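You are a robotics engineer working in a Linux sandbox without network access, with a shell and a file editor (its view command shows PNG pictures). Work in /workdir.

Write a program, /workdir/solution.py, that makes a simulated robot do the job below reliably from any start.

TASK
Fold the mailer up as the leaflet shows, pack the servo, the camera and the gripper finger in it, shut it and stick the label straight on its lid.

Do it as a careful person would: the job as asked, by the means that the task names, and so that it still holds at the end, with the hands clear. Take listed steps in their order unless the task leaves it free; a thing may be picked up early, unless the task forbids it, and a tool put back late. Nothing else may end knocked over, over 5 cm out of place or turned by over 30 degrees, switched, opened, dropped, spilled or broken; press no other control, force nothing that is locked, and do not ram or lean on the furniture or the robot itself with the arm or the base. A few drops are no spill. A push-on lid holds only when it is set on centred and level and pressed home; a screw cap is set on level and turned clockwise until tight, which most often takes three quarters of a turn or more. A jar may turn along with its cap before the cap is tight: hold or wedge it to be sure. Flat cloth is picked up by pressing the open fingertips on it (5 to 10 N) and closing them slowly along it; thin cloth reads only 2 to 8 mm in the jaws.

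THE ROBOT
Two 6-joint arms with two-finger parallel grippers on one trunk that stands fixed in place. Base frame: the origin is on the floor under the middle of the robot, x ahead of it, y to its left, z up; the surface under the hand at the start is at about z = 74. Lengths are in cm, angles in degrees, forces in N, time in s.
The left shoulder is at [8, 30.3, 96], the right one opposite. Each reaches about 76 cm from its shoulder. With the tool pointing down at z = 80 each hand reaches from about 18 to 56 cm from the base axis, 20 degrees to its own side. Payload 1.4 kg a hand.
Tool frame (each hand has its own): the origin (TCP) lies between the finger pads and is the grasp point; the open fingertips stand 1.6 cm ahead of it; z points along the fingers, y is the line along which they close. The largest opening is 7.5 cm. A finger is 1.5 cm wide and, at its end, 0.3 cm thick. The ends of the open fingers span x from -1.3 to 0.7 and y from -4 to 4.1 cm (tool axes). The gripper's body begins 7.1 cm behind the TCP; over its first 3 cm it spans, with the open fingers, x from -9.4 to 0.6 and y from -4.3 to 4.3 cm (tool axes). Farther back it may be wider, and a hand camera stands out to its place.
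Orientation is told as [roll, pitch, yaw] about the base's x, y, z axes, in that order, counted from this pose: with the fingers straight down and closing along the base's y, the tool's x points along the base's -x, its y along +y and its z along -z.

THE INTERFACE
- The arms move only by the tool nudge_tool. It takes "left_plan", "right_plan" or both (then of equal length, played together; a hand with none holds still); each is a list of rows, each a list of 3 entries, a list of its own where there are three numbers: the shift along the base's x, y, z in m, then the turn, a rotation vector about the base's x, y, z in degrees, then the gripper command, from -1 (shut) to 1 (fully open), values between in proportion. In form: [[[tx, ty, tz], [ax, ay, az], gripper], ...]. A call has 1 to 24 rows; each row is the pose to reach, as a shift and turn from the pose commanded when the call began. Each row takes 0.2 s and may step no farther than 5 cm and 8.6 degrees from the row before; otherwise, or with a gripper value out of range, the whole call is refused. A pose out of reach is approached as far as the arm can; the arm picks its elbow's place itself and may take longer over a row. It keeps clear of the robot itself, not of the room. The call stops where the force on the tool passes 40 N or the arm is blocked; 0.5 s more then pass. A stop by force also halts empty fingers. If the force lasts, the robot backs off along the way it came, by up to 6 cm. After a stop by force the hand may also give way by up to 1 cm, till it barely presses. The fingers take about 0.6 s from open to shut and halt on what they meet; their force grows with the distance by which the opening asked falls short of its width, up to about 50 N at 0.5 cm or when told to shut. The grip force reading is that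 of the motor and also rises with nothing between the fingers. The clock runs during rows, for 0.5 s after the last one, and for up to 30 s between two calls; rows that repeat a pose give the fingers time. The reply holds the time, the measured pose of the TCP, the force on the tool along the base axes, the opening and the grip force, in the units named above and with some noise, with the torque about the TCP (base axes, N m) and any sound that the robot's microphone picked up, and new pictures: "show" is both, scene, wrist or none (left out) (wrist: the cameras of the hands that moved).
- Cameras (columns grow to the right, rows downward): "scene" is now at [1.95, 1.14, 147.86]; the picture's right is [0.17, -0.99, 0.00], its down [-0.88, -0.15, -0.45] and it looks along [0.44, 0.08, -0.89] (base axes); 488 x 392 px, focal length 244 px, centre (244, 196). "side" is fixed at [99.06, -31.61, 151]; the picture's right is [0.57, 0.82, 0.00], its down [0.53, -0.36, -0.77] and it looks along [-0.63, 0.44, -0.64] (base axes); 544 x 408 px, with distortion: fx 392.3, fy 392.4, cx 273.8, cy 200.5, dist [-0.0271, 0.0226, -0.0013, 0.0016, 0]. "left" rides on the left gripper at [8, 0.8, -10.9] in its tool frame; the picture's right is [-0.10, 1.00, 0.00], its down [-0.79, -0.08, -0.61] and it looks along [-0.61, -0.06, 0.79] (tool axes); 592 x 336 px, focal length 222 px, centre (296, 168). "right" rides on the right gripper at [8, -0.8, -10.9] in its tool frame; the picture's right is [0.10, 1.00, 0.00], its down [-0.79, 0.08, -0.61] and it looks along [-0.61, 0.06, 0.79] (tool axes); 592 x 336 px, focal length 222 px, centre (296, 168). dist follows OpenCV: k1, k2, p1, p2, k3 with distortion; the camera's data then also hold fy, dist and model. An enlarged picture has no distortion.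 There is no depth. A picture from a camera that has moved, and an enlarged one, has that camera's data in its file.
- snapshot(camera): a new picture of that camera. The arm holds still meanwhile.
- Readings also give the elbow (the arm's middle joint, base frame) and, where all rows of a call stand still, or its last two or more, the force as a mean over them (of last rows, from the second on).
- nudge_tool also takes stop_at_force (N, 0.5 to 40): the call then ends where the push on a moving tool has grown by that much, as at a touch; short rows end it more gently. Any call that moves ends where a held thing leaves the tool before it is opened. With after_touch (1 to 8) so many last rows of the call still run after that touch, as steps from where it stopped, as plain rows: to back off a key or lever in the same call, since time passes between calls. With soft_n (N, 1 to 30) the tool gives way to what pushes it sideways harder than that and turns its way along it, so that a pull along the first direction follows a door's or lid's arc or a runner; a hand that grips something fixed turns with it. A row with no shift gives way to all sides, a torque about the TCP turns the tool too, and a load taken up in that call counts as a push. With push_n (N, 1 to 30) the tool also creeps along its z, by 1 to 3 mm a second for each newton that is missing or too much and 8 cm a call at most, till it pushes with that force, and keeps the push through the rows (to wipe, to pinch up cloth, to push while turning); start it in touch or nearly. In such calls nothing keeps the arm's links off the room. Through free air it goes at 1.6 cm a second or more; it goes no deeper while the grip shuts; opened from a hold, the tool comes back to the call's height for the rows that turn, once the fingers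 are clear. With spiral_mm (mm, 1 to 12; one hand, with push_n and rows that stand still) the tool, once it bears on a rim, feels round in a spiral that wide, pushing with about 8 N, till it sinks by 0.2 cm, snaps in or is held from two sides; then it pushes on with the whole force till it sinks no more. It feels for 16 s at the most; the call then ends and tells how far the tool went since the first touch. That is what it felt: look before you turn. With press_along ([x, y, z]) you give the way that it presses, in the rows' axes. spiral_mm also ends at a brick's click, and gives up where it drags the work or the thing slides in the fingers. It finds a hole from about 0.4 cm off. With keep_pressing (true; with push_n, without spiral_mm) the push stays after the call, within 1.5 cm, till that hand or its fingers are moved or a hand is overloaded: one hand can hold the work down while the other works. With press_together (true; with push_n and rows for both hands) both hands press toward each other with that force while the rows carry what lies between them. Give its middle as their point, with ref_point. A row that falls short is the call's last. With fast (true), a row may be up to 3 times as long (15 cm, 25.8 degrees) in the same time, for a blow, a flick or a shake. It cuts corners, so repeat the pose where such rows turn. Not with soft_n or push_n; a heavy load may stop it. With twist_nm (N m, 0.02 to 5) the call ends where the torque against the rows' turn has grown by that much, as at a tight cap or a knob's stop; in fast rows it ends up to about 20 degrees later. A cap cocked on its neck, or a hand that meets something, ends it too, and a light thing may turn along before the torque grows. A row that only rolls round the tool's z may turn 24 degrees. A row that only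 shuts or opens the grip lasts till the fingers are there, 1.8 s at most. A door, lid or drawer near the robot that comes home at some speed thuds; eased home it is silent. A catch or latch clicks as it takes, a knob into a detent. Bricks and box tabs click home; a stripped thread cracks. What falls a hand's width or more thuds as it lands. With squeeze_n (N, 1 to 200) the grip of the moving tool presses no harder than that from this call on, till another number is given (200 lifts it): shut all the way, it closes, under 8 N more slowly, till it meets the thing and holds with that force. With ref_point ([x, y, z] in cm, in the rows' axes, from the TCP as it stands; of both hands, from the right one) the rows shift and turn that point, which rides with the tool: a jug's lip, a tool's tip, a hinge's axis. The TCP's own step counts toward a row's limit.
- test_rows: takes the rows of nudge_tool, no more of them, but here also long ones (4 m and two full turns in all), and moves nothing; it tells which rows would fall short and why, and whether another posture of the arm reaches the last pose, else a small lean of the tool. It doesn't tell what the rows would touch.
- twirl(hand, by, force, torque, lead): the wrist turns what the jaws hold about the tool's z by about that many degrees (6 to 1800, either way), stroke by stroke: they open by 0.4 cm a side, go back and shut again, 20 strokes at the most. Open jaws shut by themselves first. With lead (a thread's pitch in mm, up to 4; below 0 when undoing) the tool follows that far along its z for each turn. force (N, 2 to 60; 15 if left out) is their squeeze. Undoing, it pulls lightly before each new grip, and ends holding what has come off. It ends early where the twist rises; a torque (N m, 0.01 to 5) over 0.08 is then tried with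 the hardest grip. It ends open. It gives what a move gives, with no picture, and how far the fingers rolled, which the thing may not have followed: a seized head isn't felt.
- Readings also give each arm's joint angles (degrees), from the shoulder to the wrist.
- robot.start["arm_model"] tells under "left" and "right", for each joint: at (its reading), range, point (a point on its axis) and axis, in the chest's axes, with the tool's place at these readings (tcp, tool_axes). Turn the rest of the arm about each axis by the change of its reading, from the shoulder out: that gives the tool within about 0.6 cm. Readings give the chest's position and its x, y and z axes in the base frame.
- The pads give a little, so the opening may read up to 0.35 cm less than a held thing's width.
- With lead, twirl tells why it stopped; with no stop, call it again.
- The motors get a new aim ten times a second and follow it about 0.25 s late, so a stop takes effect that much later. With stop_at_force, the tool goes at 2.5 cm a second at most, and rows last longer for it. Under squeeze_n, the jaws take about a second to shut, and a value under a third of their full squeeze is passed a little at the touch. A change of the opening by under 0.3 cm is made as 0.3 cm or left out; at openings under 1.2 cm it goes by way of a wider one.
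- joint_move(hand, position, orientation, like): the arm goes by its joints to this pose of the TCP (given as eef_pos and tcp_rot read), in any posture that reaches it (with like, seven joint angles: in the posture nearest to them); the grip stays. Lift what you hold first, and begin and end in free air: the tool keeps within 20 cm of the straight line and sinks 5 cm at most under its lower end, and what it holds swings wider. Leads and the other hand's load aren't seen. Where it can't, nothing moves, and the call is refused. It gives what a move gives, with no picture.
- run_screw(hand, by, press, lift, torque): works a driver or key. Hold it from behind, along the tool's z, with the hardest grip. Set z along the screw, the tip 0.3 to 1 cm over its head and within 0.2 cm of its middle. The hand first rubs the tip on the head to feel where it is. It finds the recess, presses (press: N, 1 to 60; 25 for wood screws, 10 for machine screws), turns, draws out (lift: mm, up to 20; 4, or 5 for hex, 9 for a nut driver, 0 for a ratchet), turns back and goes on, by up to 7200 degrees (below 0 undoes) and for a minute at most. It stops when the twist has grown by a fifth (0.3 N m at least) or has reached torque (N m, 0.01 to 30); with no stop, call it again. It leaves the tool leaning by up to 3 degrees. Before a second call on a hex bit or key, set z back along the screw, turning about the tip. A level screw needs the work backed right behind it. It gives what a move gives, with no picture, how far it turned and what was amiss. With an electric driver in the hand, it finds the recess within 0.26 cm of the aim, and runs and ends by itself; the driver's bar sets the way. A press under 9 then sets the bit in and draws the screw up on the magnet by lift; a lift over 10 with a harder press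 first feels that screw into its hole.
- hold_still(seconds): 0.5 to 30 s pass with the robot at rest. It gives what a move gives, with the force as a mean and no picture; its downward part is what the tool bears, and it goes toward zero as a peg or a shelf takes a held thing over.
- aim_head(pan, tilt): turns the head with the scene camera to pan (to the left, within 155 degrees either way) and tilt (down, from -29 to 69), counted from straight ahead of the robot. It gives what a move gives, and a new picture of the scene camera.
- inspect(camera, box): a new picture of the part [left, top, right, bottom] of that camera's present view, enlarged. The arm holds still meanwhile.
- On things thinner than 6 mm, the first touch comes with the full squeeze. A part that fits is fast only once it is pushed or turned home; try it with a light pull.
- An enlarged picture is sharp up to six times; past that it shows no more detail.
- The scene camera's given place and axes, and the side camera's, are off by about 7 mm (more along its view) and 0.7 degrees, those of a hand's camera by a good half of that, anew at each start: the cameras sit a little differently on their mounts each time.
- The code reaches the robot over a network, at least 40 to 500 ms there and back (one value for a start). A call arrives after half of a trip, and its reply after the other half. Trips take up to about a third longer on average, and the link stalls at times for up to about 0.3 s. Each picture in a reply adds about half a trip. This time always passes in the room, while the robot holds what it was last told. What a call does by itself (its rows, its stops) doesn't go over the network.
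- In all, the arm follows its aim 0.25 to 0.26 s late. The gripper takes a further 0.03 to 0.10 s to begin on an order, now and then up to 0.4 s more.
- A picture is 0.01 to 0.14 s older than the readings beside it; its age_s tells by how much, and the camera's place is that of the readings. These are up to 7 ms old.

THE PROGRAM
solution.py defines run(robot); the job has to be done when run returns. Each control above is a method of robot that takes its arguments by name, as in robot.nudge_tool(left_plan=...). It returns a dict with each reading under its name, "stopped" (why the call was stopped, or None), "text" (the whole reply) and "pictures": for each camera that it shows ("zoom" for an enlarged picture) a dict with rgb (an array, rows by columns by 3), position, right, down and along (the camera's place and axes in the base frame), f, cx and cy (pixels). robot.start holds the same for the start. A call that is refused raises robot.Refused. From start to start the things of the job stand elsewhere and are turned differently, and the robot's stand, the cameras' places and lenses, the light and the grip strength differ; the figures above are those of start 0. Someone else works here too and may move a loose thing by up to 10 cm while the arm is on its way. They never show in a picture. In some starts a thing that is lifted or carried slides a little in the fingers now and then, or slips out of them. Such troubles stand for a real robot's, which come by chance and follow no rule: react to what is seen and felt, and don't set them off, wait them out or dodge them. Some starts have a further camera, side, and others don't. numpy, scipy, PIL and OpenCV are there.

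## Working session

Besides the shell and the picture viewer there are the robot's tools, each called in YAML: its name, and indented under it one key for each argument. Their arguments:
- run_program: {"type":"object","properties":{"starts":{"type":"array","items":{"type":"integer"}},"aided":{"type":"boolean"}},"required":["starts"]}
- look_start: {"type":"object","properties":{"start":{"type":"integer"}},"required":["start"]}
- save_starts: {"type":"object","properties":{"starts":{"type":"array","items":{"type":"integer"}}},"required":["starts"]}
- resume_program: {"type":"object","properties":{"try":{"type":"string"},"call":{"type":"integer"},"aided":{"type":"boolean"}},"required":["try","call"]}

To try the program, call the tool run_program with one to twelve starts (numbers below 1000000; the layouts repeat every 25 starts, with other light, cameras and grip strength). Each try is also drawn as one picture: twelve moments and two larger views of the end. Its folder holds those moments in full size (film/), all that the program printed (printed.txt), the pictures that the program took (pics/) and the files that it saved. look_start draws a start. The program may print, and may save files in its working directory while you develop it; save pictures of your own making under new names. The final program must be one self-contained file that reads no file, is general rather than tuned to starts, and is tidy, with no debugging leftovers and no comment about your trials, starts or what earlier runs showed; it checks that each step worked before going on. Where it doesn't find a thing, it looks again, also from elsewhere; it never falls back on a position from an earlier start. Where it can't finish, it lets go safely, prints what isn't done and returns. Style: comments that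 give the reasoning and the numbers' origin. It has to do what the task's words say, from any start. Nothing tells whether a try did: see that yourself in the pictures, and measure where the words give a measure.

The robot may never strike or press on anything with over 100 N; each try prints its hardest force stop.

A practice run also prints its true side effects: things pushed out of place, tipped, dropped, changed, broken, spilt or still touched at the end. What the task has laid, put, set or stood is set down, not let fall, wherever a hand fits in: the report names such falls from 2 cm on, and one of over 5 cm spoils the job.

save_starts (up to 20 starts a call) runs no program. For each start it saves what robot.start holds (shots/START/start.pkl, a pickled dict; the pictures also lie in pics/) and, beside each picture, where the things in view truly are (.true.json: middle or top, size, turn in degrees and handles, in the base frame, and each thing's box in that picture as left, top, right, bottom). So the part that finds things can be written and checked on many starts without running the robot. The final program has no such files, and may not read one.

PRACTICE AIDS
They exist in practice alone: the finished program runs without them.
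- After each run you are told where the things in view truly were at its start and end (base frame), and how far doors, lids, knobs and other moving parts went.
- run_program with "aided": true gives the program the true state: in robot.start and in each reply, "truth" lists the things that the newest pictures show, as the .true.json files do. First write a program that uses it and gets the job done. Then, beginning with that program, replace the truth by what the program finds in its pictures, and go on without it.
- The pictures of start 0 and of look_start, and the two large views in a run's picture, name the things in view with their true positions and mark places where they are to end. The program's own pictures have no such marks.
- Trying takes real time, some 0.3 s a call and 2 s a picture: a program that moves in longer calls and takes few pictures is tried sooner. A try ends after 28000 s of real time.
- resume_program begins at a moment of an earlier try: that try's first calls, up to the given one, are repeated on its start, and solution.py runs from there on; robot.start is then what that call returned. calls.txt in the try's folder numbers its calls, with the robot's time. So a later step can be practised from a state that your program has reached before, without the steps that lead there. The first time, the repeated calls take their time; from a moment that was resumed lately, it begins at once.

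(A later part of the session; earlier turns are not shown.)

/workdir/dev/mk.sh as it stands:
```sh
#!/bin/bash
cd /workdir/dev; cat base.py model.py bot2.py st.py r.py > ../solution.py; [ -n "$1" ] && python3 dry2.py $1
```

```bash
cd /workdir; cat src/fake.py; sed -n 379,460p src/p2.py; grep -h "^CAL" runs/119_start338/log.txt; for d in runs/119_* runs/115_*; do echo -n "$d "; grep -h "^CAL" $d/log.txt | tail -1 | sed 's/.*{/{/; s/array//g' | tr -d '\n'; awk '/=== 15,0/,/=== 16,0/' $d/log.txt | grep -E "LOOK" | head -1 | cut -c1-40;done
```

```text
# kinematic stand-in for the robot: checks reach, hand-hand and hand-body clearance
import sys,pickle,os,runpy,json,glob,numpy as np
sys.path.insert(0,'/workdir/dev')
from base import *
import hand
from lay import truth
np.set_printoptions(legacy='1.25',suppress=True,precision=1,linewidth=200)
class Fake:
    class Refused(Exception): pass
    def __init__(s,n):
        s.start=pickle.load(open(f'/workdir/shots/{n}/start.pkl','rb')); s.start['truth']=list(truth(n).values()); s.r=dict(s.start); s.r['text']=''; s.n=0; s.fake=n
        s.ch={h:Chain(s.start['arm_model'][h],np.array(s.start['chest position'])) for h in HANDS}
        s.T={h:pose(s.r[h+'_eef_pos'],from_rpy(s.r[h+'_tcp_rot'])) for h in HANDS}
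        s.q={h:np.array(s.r[h+'_joint angles'])[[0,1,3,4,5,6]] for h in HANDS}; s.watch=None; s.check=True
    def nudge_tool(s,left_plan=None,right_plan=None,**k):
        s.r=dict(s.r); s.n+=1; T0=dict(s.T); N=len(left_plan or right_plan); worst={}
        for i in range(N):
            for h,pl in (('left',left_plan),('right',right_plan)):
                if pl is None: continue
                d,a,g=pl[i]; T=pose(T0[h][:3,3]+100*np.array(d),from_rotvec(a)@T0[h][:3,:3]); q,e=s.ch[h].solve(T,s.q[h])
                if e>0.1: print('ROW SHORT',s.n,h,i,T[:3,3].round(1),q.round(0),e)
                s.T[h],s.q[h]=T,q
                s.r[h+'_eef_pos']=T[:3,3].tolist(); s.r[h+'_tcp_rot']=to_rpy(T[:3,:3]).tolist(); s.r[h+'_joint angles']=np.insert(q,2,0).tolist(); s.r[h+'_finger_gap']=3.75*(g+1)
            if hasattr(s,'__dict__') and 'rec' in s.__dict__: s.rec.append((s.what,s.n,dict(s.T),dict(s.q),{h:s.r[h+'_finger_gap'] for h in HANDS}))
            if s.check and (N-1-i)%3==0:
                A={h:hand.arm(h,s.q[h],s.r[h+'_finger_gap']) for h in HANDS}; found=[]
                if np.linalg.norm(s.T['left'][:3,3]-s.T['right'][:3,3])<45:
                    d=hand.dist(A['left'],A['right'])
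                    if d[0]<3: found.append((f'hands {d[1]}-{d[2]}',d[0]))
                for h,pl in (('left',left_plan),('right',right_plan)):
                    if pl is None: continue
                    for kp,p in A[h].items():
                        db=np.hypot(np.maximum(p[:,0]-15,0),np.maximum(p[:,2]-89.5,0)).min()
                        if db<1 and kp not in('upper','fore'): found.append((f'{h[0]} {kp}-beam',db))
                    m=np.minimum(s.q[h]-s.ch[h].range[:,0],s.ch[h].range[:,1]-s.q[h])
                    if s.q[h][2]<50: found.append((f'{h[0]} elbow',s.q[h][2]))
                    if m.min()<5: found.append((f'{h[0]} J{m.argmin()+1}',m.min()))
                    if s.watch: found+=s.watch(h,A[h],s.T[h],s.r[h+'_finger_gap'])
                for kk,d in found: worst[kk]=min(worst.get(kk,99),d)
        if worst: print('  ',s.n,' '.join(f'[{k} {d:.1f}]' for k,d in worst.items()))
        s.r['t']+=0.5+0.2*N
        return s.r
    def __getattr__(s,n):
        if n.startswith('__'): raise AttributeError(n)
        def f(**k):
            s.n+=1; r=dict(s.r); r['pictures']=dict(s.start['pictures'],zoom=s.start['pictures']['scene']); return r
        return f
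if __name__=='__main__':
    os.makedirs('/tmp/dry',exist_ok=True); os.chdir('/tmp/dry')
    R=Fake(int(sys.argv[1])); runpy.run_path('/workdir/solution.py')['run'](R); print('dry ok',R.r['t'])
def spot_spare(view, name, low, high):
    """A spare's frame and its score, from 0 to about 4: a coarse search, then a fine one."""
    spare = SPARES[name]
    yaws = range(0, 360, 12)
    for cell in (0.3, 0.1):
        chart = Chart(low, high, cell, TABLE + SPARE_HEIGHT)
        colour = view.from_above(chart)
        ground = colour['table'] | colour['card']
        own = np.any([colour[c] for c in spare['colours']], 0)
        # Seen from above at the level of its top, its sides stretch toward the camera.
        camera = view.T[:3, 3] - vec(*(np.add(low, high) / 2), TABLE)
        smear = camera[:2] / camera[2] * SPARE_HEIGHT

        def score_at(yaw):
            half = int(7.5 / cell)
            top, whole = (stamp(spare['outline'], yaw, cell, half, s) for s in ((0, 0), smear))
            return (overlap(own, top) + overlap(colour[spare['mark'][0]], stamp(spare['mark'][1], yaw, cell, half))
                    - overlap(ground, whole) + 2 * overlap(ground, grown(whole, round(0.6 / cell)) - whole))

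        score, frame = best_match(chart, yaws, score_at)
        low, high, yaws = frame[:2, 3] - 8, frame[:2, 3] + 8, place(frame)[2] + np.r_[-14:15:2, 166:195:2]
    return score, frame


def spot_label(view, low, high):
    """The label's frame on its feeder, to half a centimetre, and its score, from 0 to about 2."""
    chart = Chart(low, high, 0.4, LABEL_LEVEL)
    colour = view.from_above(chart)

    def score_at(yaw):
        label, feeder = (stamp([outline], yaw, chart.cell, 32) for outline in (LABEL, FEEDER))
        return overlap(colour['white'], label) + overlap(colour['dark'] | ~colour['white'] & ~colour['table']
                                                         & ~colour['card'] & colour['seen'], feeder * (1 - label))

    score, frame = best_match(chart, range(0, 360, 6), score_at)
    return score, pose([0, 0, LABEL_LEVEL - TABLE]) @ frame


def fit_label(view, frame, rise):
    """Fits a label's frame to its bright edge; its height may be off by about `rise`.

    Also gives the share of its edge that agrees to 1.5 pixels.
    """
    _, point, way = along_edges([np.array(LABEL, float)], 0.3)
    spread = vec(1, 1, 8, rise)

    def state(x):
        return pose(frame[:3, 3] + x[[0, 1, 3]], turn(Z, x[2]) @ frame[:3, :3])

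    def errors(x):
        return np.r_[((view.project(apply(state(x), point)) - edge) * normal).sum(1)[clear], x / spread]

    x = np.zeros(4)
    bright = np.nan_to_num(view.light * np.minimum(view.blue, 1))
    for reach in (0.9, 0.5, 0.3):
        pixel, ahead, outside = (view.project(apply(state(x), point + d))
                                 for d in (0, 0.05 * way, reach * np.cross(way, Z)))
        normal = (ahead - pixel)[:, ::-1] * [-1, 1]
        normal /= np.linalg.norm(normal, axis=1)[:, None]
        steps = np.linspace(-1, 1, 41)
        line = pixel[:, None] + steps[:, None] * (outside - pixel)[:, None]
        profile = np.nan_to_num(view.sample(bright, line))
        fall = np.clip(profile[:, :-1] - profile[:, 1:], 0, None) ** 3
        clear = profile[:, :20].max(1) > 1.25 * profile[:, 20:].min(1)
        edge = ((line[:, 1:] + line[:, :-1]) / 2 * fall[..., None]).sum(1) / (fall.sum(1)[:, None] + 1e-12)
        x = least_squares(errors, x, loss='cauchy', f_scale=4 * reach, x_scale=spread).x
    return state(x), (np.abs(errors(x)[:-4]) < 1.5).sum() / len(point)


def spot_held_label(view, frame):
    """fit_label for a label that may lie 2 cm and 24 degrees from `frame`."""
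    inside = raised(list(itertools.product(np.linspace(-2.7, 2.7, 7), np.linspace(-1, 3.7, 6))), 0)

    def whiteness(F):
        return view.colours(view.project(apply(F, inside)))['silver'].mean()

    guesses = [pose(frame[:3, 3] + u * frame[:3, 0] + v * frame[:3, 1], turn(Z, yaw) @ frame[:3, :3])
               for u, v, yaw in itertools.product(np.linspace(-2, 2, 9), (0, -0.7, 0.7, -1.4), range(-24, 25, 8))]
    guesses.sort(key=lambda F: 0.002 * apart(F, frame)[1] + 0.02 * apart(F, frame)[0] - whiteness(F))
    return max((fit_label(view, F, 0.003) for F in guesses[:3]), key=lambda fit: fit[1])
CAL [ 42.5 -10.9  11. ] ([42.4, -11.1, 74.1], 11.0) [241, 195, 182, 162, 186, 88, 103, 180, 188, 149, 134] {'left': array([-0.8, -0.2,  2.3, -2.3, -1.4,  2.6]), 'right': array([-0.7, -1.4,  2.3,  1.1, -2.6,  3.1])}
CAL [ 39.5  -0.7 -84.8] ([39.5, -0.7, 74.2], -85.0) [257, 191, 193, 213, 187, 111, 116, 200, 189, 122, 134] {'left': array([-0.7, -1.6,  2.2, -2.1, -1.8,  2.9]), 'right': array([-1. , -0.7,  2.4,  1. , -2.4,  2.4])}
runs/119_start326 {'left': ([-0.6, -1.8,  3.3,  1.1,  0.9, -0.1]), 'right': ([ 0.1,  0.1,  0.1,  0. ,  0.5, -4.9])}runs/119_start329 {'left': ([-0. , -1.5,  2.6, -0.8,  1.7, -1.6]), 'right': ([ 0.2, -1.3,  2.4, -0.9, -0.6,  3.2])}356 LOOK [ 42.5  -0.  -88.7] err [-0.5  
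runs/119_start330 {'left': ([ 0.2, -0.8,  2.1, -2. ,  1.7, -0.2]), 'right': ([ 0.2, -0.8,  2.9,  3.1,  0.9,  1.3])}349 LOOK [ 42.5   1.3 -86.6] err [-0.2  
runs/119_start332 {'left': ([-0.3, -1.2,  3.2, -2. , -0.8, -0.9]), 'right': ([-0.1, -1.4,  2.7,  0.3,  1.2,  0.4])}349 LOOK [ 42.5   0.1 -88.3] err [-0.5 -
runs/119_start334 {'left': ([ 0.2, -1.6,  2.9, -3.5,  1.3, -0.1]), 'right': ([-0.8, -1.4,  2.7, -0.9, -1.7, -4.6])}345 LOOK [ 42.6   0.4 -89.6] err [ 0.  -
runs/119_start335 {'left': ([-0.4, -1. ,  2.4,  2.4, -0.2,  1.8]), 'right': ([ 0.1, -0.8,  1.8, -1.6,  1.5,  1.7])}406 LOOK [ 42.7   1.3 -87. ] err [-0.2 -
runs/119_start338 {'left': ([-0.7, -1.6,  2.2, -2.1, -1.8,  2.9]), 'right': ([-1. , -0.7,  2.4,  1. , -2.4,  2.4])}385 LOOK [ 42.6   0.9 -87.3] err [ 0.  -
runs/119_start340 {'left': ([-0.5, -1.1,  1.7, -4. , -1.2,  1.1]), 'right': ([-0.5, -1.1,  2. , -1.7, -1.2, -1.2])}352 LOOK [ 42.5   0.1 -88.5] err [-0.1 -
runs/119_start342 {'left': ([-0. , -1.2,  2.3, -3.7,  0.6,  2.6]), 'right': ([-0.4, -1.4,  3.1,  0.1, -0.2, -1.5])}378 LOOK [ 42.5   0.4 -89.1] err [-0.1  
runs/119_start343 {'left': ([-0. , -1.2,  2.2, -0. ,  1.9, -2.6]), 'right': ([ 0. , -1.2,  1.2, -4.3,  0.5,  5.1])}340 LOOK [ 42.8  -0.2 -87.4] err [-0.2  
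runs/119_start345 {'left': ([ 0.1, -2.1,  2. ,  4. , -0.3,  0.1]), 'right': ([-0.2, -0.9,  2.4,  0.1,  1.7, -2.2])}306 LOOK [ 42.5   1.6 -87.8] err [-0.3 -
runs/119_start348 {'left': ([-1.4, -1.4,  2.1,  1. , -3. ,  0. ]), 'right': ([ 0.4, -0.4,  1.4, -3.3,  0.7,  1.9])}331 LOOK [ 42.5   1.7 -88.8] err [ 0.2 -
runs/115_start222 {'left': ([-0. , -1.1,  1.9, -1.8,  0.2,  0.1]), 'right': ([-0.7, -0.8,  1.6,  3. , -2.3, -1.7])}411 LOOK [ 42.4   1.4 -87.4] err [-0.1 -
runs/115_start227 {'left': ([-0.2, -1.8,  2.2,  3.1,  0.6,  3. ]), 'right': ([-0.1, -1.5,  2.5, -0.6,  0.6, -1.1])}runs/115_start228 {'left': ([-0.2, -1.7,  3.4, -1.8, -0.2,  0.9]), 'right': ([-0.4, -1.5,  2.3, -0.8, -0.8,  0.1])}322 LOOK [ 42.6   1.5 -88.4] err [-0.4  
runs/115_start233 {'left': ([-0.9, -0.8,  0.9, -5. , -2.4,  1.7]), 'right': ([-0.1, -1.4,  2.2, -0.3, -0.3, -3.4])}352 LOOK [ 42.2   0.5 -89.1] err [-0.   
runs/115_start237 {'left': ([ 0.1, -1.2,  3. ,  1.7,  0.2, -3.6]), 'right': ([-0.3, -1.6,  2.6,  0.8, -0.3, -1.5])}491 LOOK [ 42.6  -0.  -88.6] err [-1.  -
runs/115_start239 {'left': ([ 0.1, -1.4,  2.8,  1.6, -0.2,  1.9]), 'right': ([-0.4, -1.5,  2.6,  1.1,  0.4,  0.3])}354 LOOK [ 42.7   0.1 -89.1] err [-0.6 -
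runs/115_start241 {'left': ([ 0. , -1.9,  2.2,  3.8,  0.2,  0. ]), 'right': ([-0.1, -1.8,  3. ,  2.1,  0.7, -0.9])}330 LOOK [ 42.4  -0.3 -88. ] err [-0.5 -
runs/115_start250 {'left': ([-0.6, -1.6,  1.9, -2.4, -1. , -5.2]), 'right': ([-0.4, -0.9,  1.7, -0.9, -2.4, -0. ])}374 LOOK [ 42.7   1.5 -87.7] err [0.  0.
runs/115_start256 {'left': ([ 0.3, -1. ,  2. , -4.7,  1. ,  0.2]), 'right': ([-0.6, -1.4,  2.4, -1.5, -0.3, -0.7])}342 LOOK [ 42.1   0.6 -90.8] err [-0.  -
runs/115_start269 {'left': ([ 0.1, -1.1,  2.3, -1.1,  0.2, -0.3]), 'right': ([-0.7, -1.8,  3.7,  3.4, -0.9,  0.1])}344 LOOK [ 42.4   1.7 -88.6] err [-0.5 -
runs/115_start296 {'left': ([ 0. , -0.8,  2.5, -2.5,  2.4, -4.4]), 'right': ([-0.1, -1.7,  2.6, -0.6, -0.9,  1.3])}445 LOOK [ 42.6   0.2 -89.1] err [-0.2  
runs/115_start311 {'left': ([-0.2, -1.5,  2.7,  1.2,  1.3, -0.1]), 'right': ([ 0.4, -1.4,  2. , -4.9,  1.2, -0.7])}355 LOOK [ 42.5   0.5 -90.2] err [-0.2 -
```

```bash
cd /workdir/src; ls; wc -l p*.py; cat mk.sh; sed -n 1,200p p2.py
```

```text
collect.py
ctx.sh
dry.py
dry_all.sh
ed.py
extra_seat.txt
fake.py
harness.py
last.sh
mk.sh
off.py
p0.py
p1.py
p2.py
p3.py
p4.py
p5.py
p6.py
q.py
t1.py
t2.py
t3.py
t4.py
t5.py
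t6.py
t7.py
   132 p0.py
   251 p1.py
   458 p2.py
   248 p3.py
   255 p4.py
   510 p5.py
   335 p6.py
  2189 total
#!/bin/bash
# usage: mk.sh "dev_run arguments"  (no argument: the plain program)
cd /workdir/src; cat p0.py p1.py p2.py p3.py p4.py p5.py p6.py > ../solution.py
if [ $# -gt 0 ]; then cat harness.py >> ../solution.py; [ -f extra.py ] && cat extra.py >> ../solution.py; echo "def run(robot): dev_run(robot,$1)" >> ../solution.py; fi
python3 -c "import ast;ast.parse(open('/workdir/solution.py').read())"

# ---------------------------------------------------------------- the mailer's shape

CARD = 0.28    # its thickness


def box(u0, u1, v0, v1):
    return [(u0, v0), (u1, v0), (u1, v1), (u0, v1)]


def cut_panels():
    """name: (parent, a point on the crease, the crease's axis, outline), measured on the blank."""
    def mirrored(half):
        return half + [(-u, v) for u, v in half[::-1]]

    panels = {
        'floor': (None, None, None, box(-9.83, 9.83, -6.15, 6.15)),
        'front': ('floor', (0, -6.15), (-1, 0),
                  mirrored([(9.49, -6.15), (9.49, -12.97), (1.1, -12.97), (0.78, -12.2), (0.1, -11.87)])),
        'back': ('floor', (0, 6.15), (1, 0), box(-9.49, 9.49, 6.15, 12.95)),
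        'lid': ('back', (0, 12.95), (1, 0), box(-8.72, 8.72, 12.95, 24.89)),
        'flap': ('lid', (0, 24.89), (1, 0),
                 mirrored([(8.22, 24.89), (8.22, 28.8), (7.92, 29.93), (7.1, 30.75), (6, 31.05)]))}
    ear = [(9.49, 6.45), (14.9, 6.45), (15.28, 6.85), (15.28, 11.17), (12.75, 12.52), (9.49, 12.78)]
    wing = [(8.72, 13.2), (10, 13.45), (11.3, 14.15), (12.4, 15.05), (13.6, 16.6), (14.6, 18.2),
            (14.6, 22.15), (8.72, 24.2)]
    inner = [(17.31, 5.9), (24, 5.55), (24, 4.4), (24.25, 4.2), (24.25, 2.2), (24, 2)]
    for hand, s in SIDE.items():
        for name, parent, crease, outline in (
                ('front ear', 'front', 9.49, [(u, -v) for u, v in ear]),
                ('back ear', 'back', 9.49, ear),
                ('wing', 'lid', 8.72, wing),
                ('wall', 'floor', 9.83, box(9.83, 16.64, -6.28, 6.28)),
                ('rim', f'{hand} wall', 16.64, box(16.64, 17.31, -5.9, 5.9)),
                ('inner', f'{hand} rim', 17.31, inner + [(u, -v) for u, v in inner[::-1]])):
            panels[f'{hand} {name}'] = parent, (s * crease, 0), (0, -s), [(s * u, v) for u, v in outline]
    return panels


PANELS = cut_panels()
OUTLINES = [np.array(panel[3], float) for panel in PANELS.values()]


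def folded(M, folds):
    """The frames of all panels, for a floor at M and creases bent by `folds`."""
    frames = {}
    for name, (parent, point, axis, _) in PANELS.items():
        frames[name] = M if parent is None else frames[parent]
        if folds.get(name):
            frames[name] = frames[name] @ about(vec(*point, CARD / 2), vec(*axis, 0), folds[name])
    return np.array(list(frames.values()))


def along_edges(outlines, spacing=0.6):
    """Points along the outlines' longer edges: the outline's number, the point, the edge's way."""
    found = []
    for i, outline in enumerate(outlines):
        for a, b in zip(outline, np.roll(outline, -1, 0)):
            length = norm(b - a)
            if length > 0.9:
                found += [(i, *(a + s * unit(b - a)), 0, *unit(b - a), 0)
                          for s in np.linspace(0.3, length - 0.3, int(length / spacing))]
    found = np.array(found)
    return found[:, 0].astype(int), found[:, 1:4], found[:, 4:]


EDGE_PANEL, EDGE_POINT, EDGE_WAY = along_edges(OUTLINES)


def carried(frames, panel, points):
    return np.einsum('nij,nj->ni', frames[panel, :3, :3], points) + frames[panel, :3, 3]


def raised(outline, z):
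    return np.c_[outline, np.full(len(outline), z)]


def paint(image, corners, value=1):
    """Fills a polygon whose corners are given in pixels from the picture's corner."""
    cv2.fillPoly(image, [np.round(np.clip(corners - 0.5, -4000, 4000) * 16).astype(np.int32)], value, shift=4)


# ---------------------------------------------------------------- pictures

class View:
    """A picture, with colours evened out by the green table top, and its camera's pose."""

    def __init__(self, picture):
        self.given = pose(picture['position'], np.c_[picture['right'], picture['down'], picture['along']])
        self.T, self.f, self.centre = self.given, picture['f'], vec(picture['cx'], picture['cy'])
        rgb = cv2.GaussianBlur(picture['rgb'].astype(np.float32), (0, 0), 0.7) + 4
        red, blue = rgb[..., 0] / rgb[..., 1], rgb[..., 2] / rgb[..., 1]
        top = (red < 0.92) & (red > 0.72) & (blue < 0.97) & (blue > 0.76) & (rgb[..., 1] > 50)
        # In neutral light the top has 0.83 of its green in red and 0.86 in blue; card 1.2 and 0.75.
        known = top.mean() > 0.02
        self.red = red * (0.83 / np.median(red[top]) if known else 1)
        self.blue = blue * (0.86 / np.median(blue[top]) if known else 1)
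        self.light = rgb[..., 1] / (np.median(rgb[..., 1][top]) if known else 130)

    def project(self, points, T=None):
        seen = apply(inv(self.T if T is None else T), points)
        return seen[..., :2] / np.maximum(seen[..., 2:], 1) * self.f + self.centre

    def on_level(self, pixels, z):
        """Where the rays through these pixels meet the level z."""
        rays = np.insert((pixels - self.centre) / self.f, 2, 1, axis=-1) @ self.T[:3, :3].T
        return self.T[:3, 3] + rays * (z - self.T[2, 3]) / np.minimum(rays[..., 2:], -0.05)

    def sample(self, image, pixels, order=1):
        return map_coordinates(image, [pixels[..., 1] - 0.5, pixels[..., 0] - 0.5], order=order, cval=np.nan)

    def colours(self, pixels=None):
        """Masks by colour; bounds lie midway between the colours, grey being (1, 1)."""
        red, blue, light = (c if pixels is None else self.sample(c, pixels)
                            for c in (self.red, self.blue, self.light))
        grey = (red > 0.92) & (red < 1.12) & (blue > 0.9)
        return {'seen': ~np.isnan(red),
                'table': (red < 0.92) & (red > 0.7) & (blue < 0.96) & (light > 0.4),
                'card': (red > 1.1) & (red < 1.55) & (blue < 0.88) & (blue > 0.55) & (light > 0.15),
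                'yellow': (red > 1) & (red < 1.45) & (blue < 0.55) & (light > 0.5),
                'orange': (red > 1.55) & (light > 0.25),
                'silver': grey & (light > 0.6),
                'white': grey & (light > 1.05),
                'dark': light < 0.55}

    def from_above(self, chart):
        return self.colours(self.project(chart.points()))

    def silhouette(self, frames):
        shape = np.zeros(self.red.shape, np.uint8)
        for T, outline in zip(frames, OUTLINES):
            for z in (0, CARD):
                paint(shape, self.project(apply(T, raised(outline, z))))
        return shape.astype(np.float32)

    def fingertip(self, guess):
        """The apex of a dark finger that rises from below within 16 pixels of the guess."""
        u, v = np.round(guess).astype(int) - 16
        window = self.light[v:v + 40, u:u + 33]
        behind, finger = np.median(window[:5]), np.percentile(window[-10:], 15)
        if behind < 1.8 * finger:
            return None
        parts = cv2.connectedComponents((window < (behind + finger) / 2).astype(np.uint8))[1]
        rows, columns = np.nonzero(parts == np.bincount(parts[-1][parts[-1] > 0], minlength=2).argmax())
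        top = rows.min()
        pointed = top >= 3 and (rows < top + 4).sum() <= 30
        return vec(u + columns[rows < top + 3].mean() + 0.5, v + top) if pointed else None

    def card_edges(self, frames, reach):
        """Where the mailer's outline passes from card to table, within `reach` pixels.

        Gives the panel and the point on it, the pixel found and the outline's normal there.
        """
        shape = self.silhouette(frames)
        low, high, ahead = (self.project(carried(frames, EDGE_PANEL, EDGE_POINT + d))
                            for d in (0, CARD * Z, 0.05 * EDGE_WAY))
        normal = (ahead - low)[:, ::-1] * [-1, 1]
        normal /= np.linalg.norm(normal, axis=1)[:, None] + 1e-9
        mid = (low + high) / 2
        margin = 3 + np.abs(((high - low) * normal).sum(1))[:, None] / 2
        normal[self.sample(shape, mid + margin * normal) > 0.5] *= -1
        upper = ((high - low) * normal).sum(1) > 0
        pixel = np.where(upper[:, None], high, low)
        outer = (self.sample(shape, pixel - 3 * normal) > 0.5)
        for d in (2, 3.5, 5):
            outer &= self.sample(shape, pixel + d * normal) < 0.5
        which = np.flatnonzero(outer)
        steps = np.arange(-reach - 3, reach + 3.01, 0.5)
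        line = pixel[which, None] + steps[:, None] * normal[which, None]
        colour = self.colours(line)
        # A crossing has card 3 px on its inner side and table 3 px on its outer side.
        crossing = colour['card'][:, :-12] & colour['table'][:, 12:]
        green = 1 / (1 + self.sample(self.red, line))
        found, offset = [], []
        for i in np.flatnonzero(crossing.any(1)):
            ks = np.flatnonzero(crossing[i])
            run = min(np.split(ks, np.flatnonzero(np.diff(ks) > 1) + 1), key=lambda r: abs(steps[r + 6].mean()))
            k = run[len(run) // 2]
            ramp = green[i, k:k + 13]
            found.append(which[i])
            offset.append(steps[k] + 0.5 * (np.clip((ramp[-1] - ramp) / (ramp[-1] - ramp[0]), 0, 1).sum() - 0.5))
        point = EDGE_POINT[found] + CARD * Z * upper[found, None]
        return EDGE_PANEL[found], point, pixel[found] + np.array(offset)[:, None] * normal[found], normal[found]

    def edge_errors(self, edges, frames, T=None):
        panel, point, pixel, normal = edges
        return ((self.project(carried(frames, panel, point), T) - pixel) * normal).sum(1)


class Chart:
    """A level grid in the base frame; its columns run along x and its rows along y."""

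    def __init__(self, low, high, cell, z=TABLE):
        self.low, self.cell, self.z = np.array(low, float), cell, z
        self.shape = tuple(np.round((np.array(high) - self.low) / cell).astype(int)[::-1])

    def points(self):
        rows, columns = np.indices(self.shape)
        return np.dstack([*np.moveaxis(self.point(np.dstack([columns, rows]) + 0.5), 2, 0),
                          np.full(self.shape, self.z)])
```

```bash
cd /workdir/src; cat p6.py
```

```text
# ---------------------------------------------------------------- packing, shutting, labelling

TRIES = 3           # for each step
LID_TOP = 6.9       # of the shut lid
# The right arm's postures, as joint angles, with its fingers level and with them pointing down.
WRIST_LEVEL, WRIST_DOWN = (10, 10, 140, -50, 12, 105), (20, 27, 99, 30, 70, -61)
LABEL_U = 2.5       # where the leaflet shows the label on the lid, its long side from front to back
# The right hand's lean outward and its roll on the label: the second way is for a feeder that
# stands so that the last joint would pass its end.
LABEL_HOLDS = [(0, 90), (10, -90)]


def on_lid(lid, back=0, lift=0):
    """A point `back` from the lid's front crease and `lift` over it, with the lid that far down from upright."""
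    return vec(0, 6.15, 6.95) + (11.94 - back) * vec(0, -sin(lid), cos(lid)) + lift * vec(0, cos(lid), sin(lid))


def on_flap(lid, bend, radius):
    return on_lid(lid) + radius * vec(0, -sin(lid + bend), cos(lid + bend))


class Job(Folder):
    """Packs the box, shuts it and labels it."""

    label_in_hand, label_hold = False, LABEL_HOLDS[0]

    def in_box(self, frame):
        return np.all(np.abs(apply(inv(self.M), frame[:3, 3])[:2]) < (9, 6))

    def pack(self, name):
        u = BERTHS[name][0]
        for _ in range(5):
            self.centre_box()
            self.find_spare(name, self.spares[name][:2, 3])
            if self.in_box(self.spares[name]):
                return
            way = self.packing_grip(name, self.spares[name])
            if way is None:
                self.set_aside(name, footprint(self.M, [box(-20, 20, -14, 14)]))
            elif self.take(name, way):
                break
        else:
            raise Failed(f'the {name} could not be taken')
        _, near, v = way

        def berth(side=u):
            return self.M @ flat(side, v, 0, CARD)

        # High up, the hand keeps away from the lid as far as the spare's front end allows.
        held = inv(grip_frame(name, np.eye(4), way[0]))
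        front_end = v + min(apply(held, raised(outline, 0))[:, 1].min() for outline in SPARES[name]['outline'])
        offset = max(-2.5, -5 - front_end)
        # Low over the table for as long as can be; then over the side wall and in.
        # The way there leads round the lid's wing, from which even the hand's camera is clear at u = -31.
        now = self.arms.aim['left']
        side, back, _ = apply(inv(self.M), now.T[:3, 3])
        around = [now.but(min(0, -31 - side) * self.M[:3, 0])] if back > -4 else []
        self.carry(around + [over(berth(u), near, 0, 3.5, -2) for u in (-26, -17)], swing=8)
        self.look()
        self.carry([over(berth(-16), near, 0, OVER_WALL, -2.5), over(berth(0.8 * u), near, 0, OVER_WALL, offset)])
        if self.look():
            self.carry(over(berth(0.8 * u), near, 0, OVER_WALL, offset))
        self.carry(over(berth(), near, 0, 3, 0.25 * offset), step=2.5)
        self.check_follows('left', most=1.2)
        gap = self.set_down(berth(), near)
        self.spares[name] = berth() @ held
        self.go(left=[over(berth(0.8 * u), near, gap, 9, -2.5), over(berth(-15), near, gap, 12, -4)])

    def check_packed(self):
        """All three must lie inside; one that is seen elsewhere on the table is packed again."""
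        self.centre_box()
        view = self.zoom(self.M[:3, 3] + 2 * Z, 15)
        for name in SPARES:
            score, frame = spot_spare(view, name, self.M[:2, 3] - 11, self.M[:2, 3] + 11)
            if score < LIKELY or not self.in_box(frame):
                self.pack(name)

    def wing(self, hand, bend, gap, back=0, push=0, lid=0, out=42):
        s = SIDE[hand]
        frame = self.M @ about(vec(0, 6.15, 6.95), U, lid)
        point = s * (8.72 + 4.4 * cos(bend)), 6.15 - 4.4 * sin(bend), 15.1
        return aim(frame, point, turn(Z, -s * bend) @ lean(hand, out, 0, 90), gap, tip=TCP).but(back=back, push=-push * Z)

    def bend_wings(self):
        """Both hands turn the wings in, and by them lower the lid till they enter the box."""
        self.go(**{h: self.at([SIDE[h] * 21, 2, 22], lean(h, 35, 0, 70), 3.5) for h in HANDS}, step=4.5, swing=8)
        self.approach(lambda: {h: self.wing(h, 0, 3.5, 7) for h in HANDS})
        self.both(self.wing, [(0, 3.5)])
        self.both(self.wing, [(0, 0)], hold=2)
        for hand in HANDS:
            self.check_grip(hand)
        self.both(self.wing, [(bend, 0, 0, 1) for bend in (20, 35, 55, 70, 82, 94)], step=1.5)
        self.folds.update(each('wing', 90))
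        self.both(self.wing, [(94, 0, 0, 2.5, lid) for lid in (5, 10, 15, 20, 25, 30, 34, 38)], step=1.5)
        self.folds['lid'] = 38
        self.check_follows(*HANDS)

    def backstop(self, push=0, off=0, z=4.8, u=1):
        """The left hand behind the back wall, which keeps the box from sliding away."""
        return self.at([u, 6.75 + off, z], lean('left', 54, -14, 90), 0, [0, -push, 0])

    def get_behind(self):
        if apart(self.arms.aim['left'].T, self.backstop().T)[0] > 2:
            self.go(left=[self.at([-16, 8, 12], lean('left', 38, -3, 80), 0), self.backstop(0, 2.2, 8, -3), self.backstop(0, 1.5)])
        self.go(left=self.backstop(0, 0.1), step=1)

    def bend_flap(self):
        """The right hand takes the tuck flap from the side and bends it down; the left lets go of its wing."""
        def flap(lid, bend, gap, back=0, push=(0, 0)):
            along = vec(0, -sin(lid + bend), cos(lid + bend))
            dip = np.interp(lid + bend, [38, 65, 100], [4.5, 3, 1.5])
            R = turn(Z, -1.5 * back) @ tool(vec(-cos(dip), 0, -sin(dip)), along)
            return self.at(on_flap(lid, bend, 3.6) + (8.3 + back) * U, R, gap, [0, push[0], -push[1]], TCP)

        def let_go(hand):
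            self.go(**{hand: self.wing(hand, 90, 1.5, lid=38)}, hold=1)
            self.go(**{hand: self.wing(hand, 90, 1.5, 3.3, lid=38, out=34)})

        def take(lid, bend):
            self.go(right=self.arms.by_joints('right', flap(lid, bend, 3, 6), WRIST_LEVEL))
            self.go(right=flap(lid, bend, 3))
            self.pinch('right', flap(lid, bend, 0))

        if self.arms.aim['left'].push.any():
            self.go(right=self.wing('right', 91, 0, lid=38), left=self.wing('left', 93, 0, push=5, lid=38))
            let_go('right')
            self.go(right=self.at([16, -7, 15], lean('right', 25, 50, 20), 3))
            take(38, 0)
            self.go(right=flap(38, 0, 0, push=(0, 1)), left=self.wing('left', 91, 0, lid=38))
            let_go('left')
            self.go(left=self.at([-16, -7, 14], lean('left', 25, 45, 25), 3))
        else:
            # The hands have backed off after some trouble, and the lid rests on its wings.
            self.look_at_lid()
            take(self.folds['lid'], self.folds['flap'])
        self.get_behind()
        for lid, bend, push in ((40, 22, 2), (42, 50, 2), (42, 75, 2), (42, 104, 2), (40, 75, 1), (38, 52, 0)):
            self.go(right=flap(lid, bend, 0, push=(push, push / 2)), left=self.backstop(0.8 * push),
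                    step=1.5, hold=1, trim=0.6)
        self.check_grip('right')
        self.go(right=flap(37, 49, 2.5), left=self.backstop(0, 0.3), hold=2)
        self.go(right=flap(37, 49, 2.5, 8))
        self.folds.update(lid=35, flap=46)

    def look_at_lid(self):
        """The lid stands edge on to the scene camera, so the right hand looks from the side.

        Tells whether the flap's tip is behind the front wall.
        """
        self.go(right=self.arms.by_joints('right', self.at([21, -4, 19], lean('right', 14, 12, 90), 7.5), WRIST_DOWN))
        self.look()
        self.folds = likeliest_folds(self.snap('right'), self.M, self.folds, {'lid': (24, 90), 'flap': (12, 126)})
        tip = on_flap(self.folds['lid'], self.folds['flap'], 6.16)
        return tip[1] > -7 and tip[2] < 8

    def tuck_flap(self):
        """One finger on the flap and one on the lid steer the flap behind the front wall."""
        def astride(lid, bend, radius=4.3, lift=0, push=(0, 0), more=0):
            lower = on_flap(lid, bend, radius) + (0.14 + more) * vec(0, cos(lid + bend), sin(lid + bend))
            span = on_lid(lid, 2.6, 0.14 + lift + more) - lower
            gap, near = min(7.5, norm(span)), max(12, heading(span[1:]))
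            return self.at(lower + vec(1, gap / 2 * cos(near), gap / 2 * sin(near)), lean('right', 12, near, 90),
                           gap, [0, push[0], -push[1]])

        for _ in range(3):
            if self.look_at_lid():
                return
            lid, bend = self.folds['lid'], self.folds['flap']
            if lid > 58:
                raise Failed('the flap lies outside the front wall')
            self.get_behind()
            self.go(right=astride(lid, bend, lift=2).but(back=5))
            self.go(right=astride(lid, bend, lift=2).but(back=1), trim=0.6)
            for low, flap, *more in ((38, 50, 4.3, 2, (0, 0.5)), (41, 65, 4.3, 1.5, (0.5, 1.5)),
                                     (44, 80, 4.3, 0.8, (1.5, 2.5)), (46, 95, 4.3, 0.3, (2.5, 2.5)),
                                     (48, 108, 4.3, 0, (3, 2.5)), (51, 118, 4.3, 0, (2.5, 2.5)), (58, 118, 4.2, 0, (2, 3)),
                                     (64, 116, 3.9, 0, (2, 3)), (70, 112, 3.3, 0, (2, 3))):
                self.go(right=astride(max(low, lid), flap, *more), left=self.backstop(0.6 * more[2][0]),
                        step=0.7, hold=1, trim=0.6)
            self.go(right=astride(70, 112, 3.3, more=0.8), left=self.backstop(0, 0.5), hold=2)
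            self.go(right=astride(70, 112, 3.3, more=1.5).but(back=5, shift=6 * Z))
            self.folds.update(lid=64, flap=108)
        raise Failed('the flap does not go behind the front wall')

    def press_lid(self):
        def finger(lid, push, lift=0):
            return self.at(on_lid(lid, 2, 0) + vec(1, 0, 0.2 + lift), lean('right', 20, 10, 90), 0, [0, 0, -push])

        lid = self.folds['lid']
        self.get_behind()
        self.go(right=[finger(lid, 0, 6), finger(lid, 0, 1)], left=self.backstop(0, 0.5))
        self.go(right=[finger(max(lid, low), push) for low, push in ((72, 2), (80, 4), (88, 6), (90, 15))], step=0.7, hold=2)
        self.folds.update(lid=90, flap=90)
        shut = self.arms.miss('right')[2] < 0.4
        self.go(right=[finger(90, 0), finger(90, 0, 6)], left=[self.backstop(0, 1), self.backstop(0, 1.5, 10, -5)], ramp=5)
        self.go(left=self.at([-19, -4, 17], lean('left', 20, 20, 70), 2), step=4.5)
        if not (self.look_at_lid() and shut and self.folds['lid'] > 83):
            raise Failed('the lid is not shut')
        self.folds.update(lid=90, flap=90)

    def label_fingers(self, frame, v, z, near, gap=0):
        """The tip of the right hand's lower finger at v and z in `frame`."""
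        out, roll = self.label_hold
        return aim(frame, vec(0, v, z) + gap / 2 * vec(0, cos(near), sin(near)), lean('right', out, near, roll), gap)

    def take_label(self):
        """The lower finger lifts the label's free end; then the fingers shut on it and peel it off."""
        def low(v, z, gap):
            return self.label_fingers(self.label, v, z, 33, gap)

        if self.label_in_hand:
            return
        for _ in range(3):
            self.find_label()
            for self.label_hold in LABEL_HOLDS + LABEL_HOLDS[:1]:
                if self.reaches('right', low(-2.3, 0.6, 0)):
                    break
            self.go(right=[low(-6, 11, 4), low(-6.5, 4, 4)], step=4.5, swing=8, hold=1)
            # The hand's own camera tells where the label lies to the fingers, also in height.
            seen, share = fit_label(self.snap('right'), self.label, 0.03)
            if share > 0.4:
                break
            self.go(right=low(-6, 11, 4))
            self.park('right')
        else:
            raise Failed('the hand\'s camera does not see the label')
        self.label = seen
        self.go(right=low(-5.4, -1.3, 4))
        self.go(right=low(-5.2, -1.3, 4), trim=0.8)
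        self.go(right=low(-3.65, -1.3, 4), step=0.5, trim=0.6)
        # The free end swings up about a line near v = -1.3, till it lies along the finger's pad.
        self.go(right=[low(v, z, 4) for v, z in ((-3.25, -0.55), (-2.9, 0), (-2.35, 0.6))], step=0.3, trim=0.6)
        self.go(right=[low(-2.35, 0.6, gap) for gap in (3.3, 2.6, 2, 1.4, 0.8, 0)], hold=2, trim=0.3)
        self.go(right=[low(v, z, 0) for v, z in ((-2, 1.7), (-1.3, 3), (-0.3, 4.5), (0.5, 6))], step=0.5)
        self.label_in_hand = True
        self.go(right=low(0.5, 10, 0), step=1.5)

    def stick_label(self):
        """Lays the label's far end on the lid, pins it there with the left hand, lets go and dabs it down."""
        def holding(v, z, gap=0, near=68):
            return self.label_fingers(self.M @ pose([LABEL_U, 0, LID_TOP]) @ amend, v, z, near, gap)

        def dab(v, z, push=0, u=LABEL_U):
            return self.at([u, v, LID_TOP + z], lean('left', 30, -5, 90), 0, [0, 0, -push])

        amend = np.eye(4)
        self.go(right=self.label_fingers(self.M @ pose(18 * U), -3, 18, 45))
        self.look()
        self.approach(lambda: dict(right=holding(-1.8, 6), left=dab(5, 7, u=-11)))
        for _ in range(3):
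            self.go(right=holding(-1.8, 4.6), trim=0.8, hold=1)
            # The label may lie askew in the fingers. It hangs by 29 degrees, its middle 2.4 from the fingertips.
            straight = self.M @ pose([LABEL_U, -1.8, LID_TOP + 4.6], turn(U, -29)) @ pose([0, 2.4, 0])
            seen, share = spot_held_label(self.zoom(straight[:3, 3], 10), straight)
            if share < 0.3:
                self.label_in_hand = False
                raise Failed('the label is not in the hand')
            u, _, yaw = place(inv(self.M) @ seen)
            if abs(u - LABEL_U) < 0.5 and abs(yaw) < 1.5:
                break
            amend = flat(0, 0, -yaw, 0) @ pose([LABEL_U - u, 0, 0]) @ amend
        for v, z in ((-1.75, 2.4), (-2.05, 1.3), (-2.15, 0.6)):
            self.go(right=holding(v, z), step=0.4, trim=0.6)
        self.go(left=[dab(5, 7, u=-5), dab(3, 3), dab(3, 0.5)], step=2)
        self.go(left=dab(3, 0, 4), step=0.3, hold=1)
        self.label_in_hand = False
        self.go(right=holding(-2.15, 0.6, 1), hold=2)
        # On the way back the wrist rises, to pass over the robot's own beam.
        self.go(right=[holding(-3.2, 0.7, 1, 66), holding(-5.5, 0.9, 1, 59)], step=0.5)
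        self.go(right=self.label_fingers(self.M @ pose(12 * U), -7, 13, 50, 1), step=2)
        # Wiping would drag the box along.
        last = 3
        for v in (0.5, -1.5, -3.2):
            self.go(left=[dab(last, 1), dab(v, 1), dab(v, 0, 6)], step=1, ramp=3, hold=1)
            last = v
        self.go(left=[dab(last, 0), dab(last, 5), dab(0, 9, u=-15)])
        self.park()
        frame, share = fit_label(self.zoom(apply(self.M, [0, 0, LID_TOP]), 13), self.M @ pose([LABEL_U, 0, LID_TOP]), 0.003)
        if share < 0.4:
            raise Failed('the label is not on the lid')

    def back_off(self):
        """Takes all force off, puts back a spare that is held, and draws both hands back along their fingers."""
        for hand in HANDS:
            self.arms.aim[hand] = Aim(self.arms.true(hand), self.arms.aim[hand].gap)
        with suppress(Failed):
            self.put_back()
        for hand in HANDS:
            now = self.arms.aim[hand]
            gap = 0 if hand == 'right' and self.label_in_hand else min(7.5, self.arms.gap(hand) + 1.2)
            with suppress(Failed):
                self.go(**{hand: now.but(gap=gap)}, hold=2, options=dict(squeeze_n=200))
        for hand in HANDS:
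            now = self.arms.aim[hand]
            for way in (now.but(back=5), now.but(back=5, shift=6 * Z)) if now.T[2, 3] < TABLE + 20 else ():
                with suppress(Failed):
                    self.go(**{hand: way})
        with suppress(Failed):
            self.park()

    def steps(self):
        """What is to be done, each with the moves that do it. A step that fails is begun anew."""
        return [('measuring the blank', [self.calibrate]), ('finding the things', [self.survey]),
                ('laying the blank straight', [self.lay_straight, self.calibrate_in_place, self.lay_straight]),
                ('bending the inner walls', [self.bend_inner_walls]),
                ('raising the front wall', [self.lift_front_wall, self.raise_front_wall]),
                *((f'folding the {h} front ear', [partial(self.fold_front_ear, h)]) for h in HANDS[::-1]),
                *((f'folding the {h} back ear', [partial(self.fold_back_ear, h)]) for h in HANDS),
                ('folding the right side', [self.raise_back_wall, partial(self.fold_side, 'right'), self.change_holder]),
                ('folding the left side', [self.hold_right_wall, partial(self.fold_side, 'left'), self.slide_box]),
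                *((f'packing the {name}', [partial(self.pack, name)]) for name in SPARES),
                ('checking what is packed', [self.check_packed]),
                ('bending the wings', [self.bend_wings]), ('bending the flap', [self.bend_flap]),
                ('shutting the lid', [self.tuck_flap, self.press_lid]), ('sticking the label on', [self.take_label, self.stick_label])]


def run(robot):
    job = Job(robot)
    steps = job.steps()
    for done, (what, moves) in enumerate(steps):
        for _ in range(TRIES):
            try:
                for move in moves:
                    move()
                break
            except (Failed, robot.Refused) as trouble:
                print(f'Trouble in {what}: {trouble}.')
                with suppress(robot.Refused):
                    job.back_off()
        else:
            print('Not done: ' + ', '.join(what for what, _ in steps[done:]) + '.')
            return
    print('The mailer is folded, packed, shut and labelled.')
```

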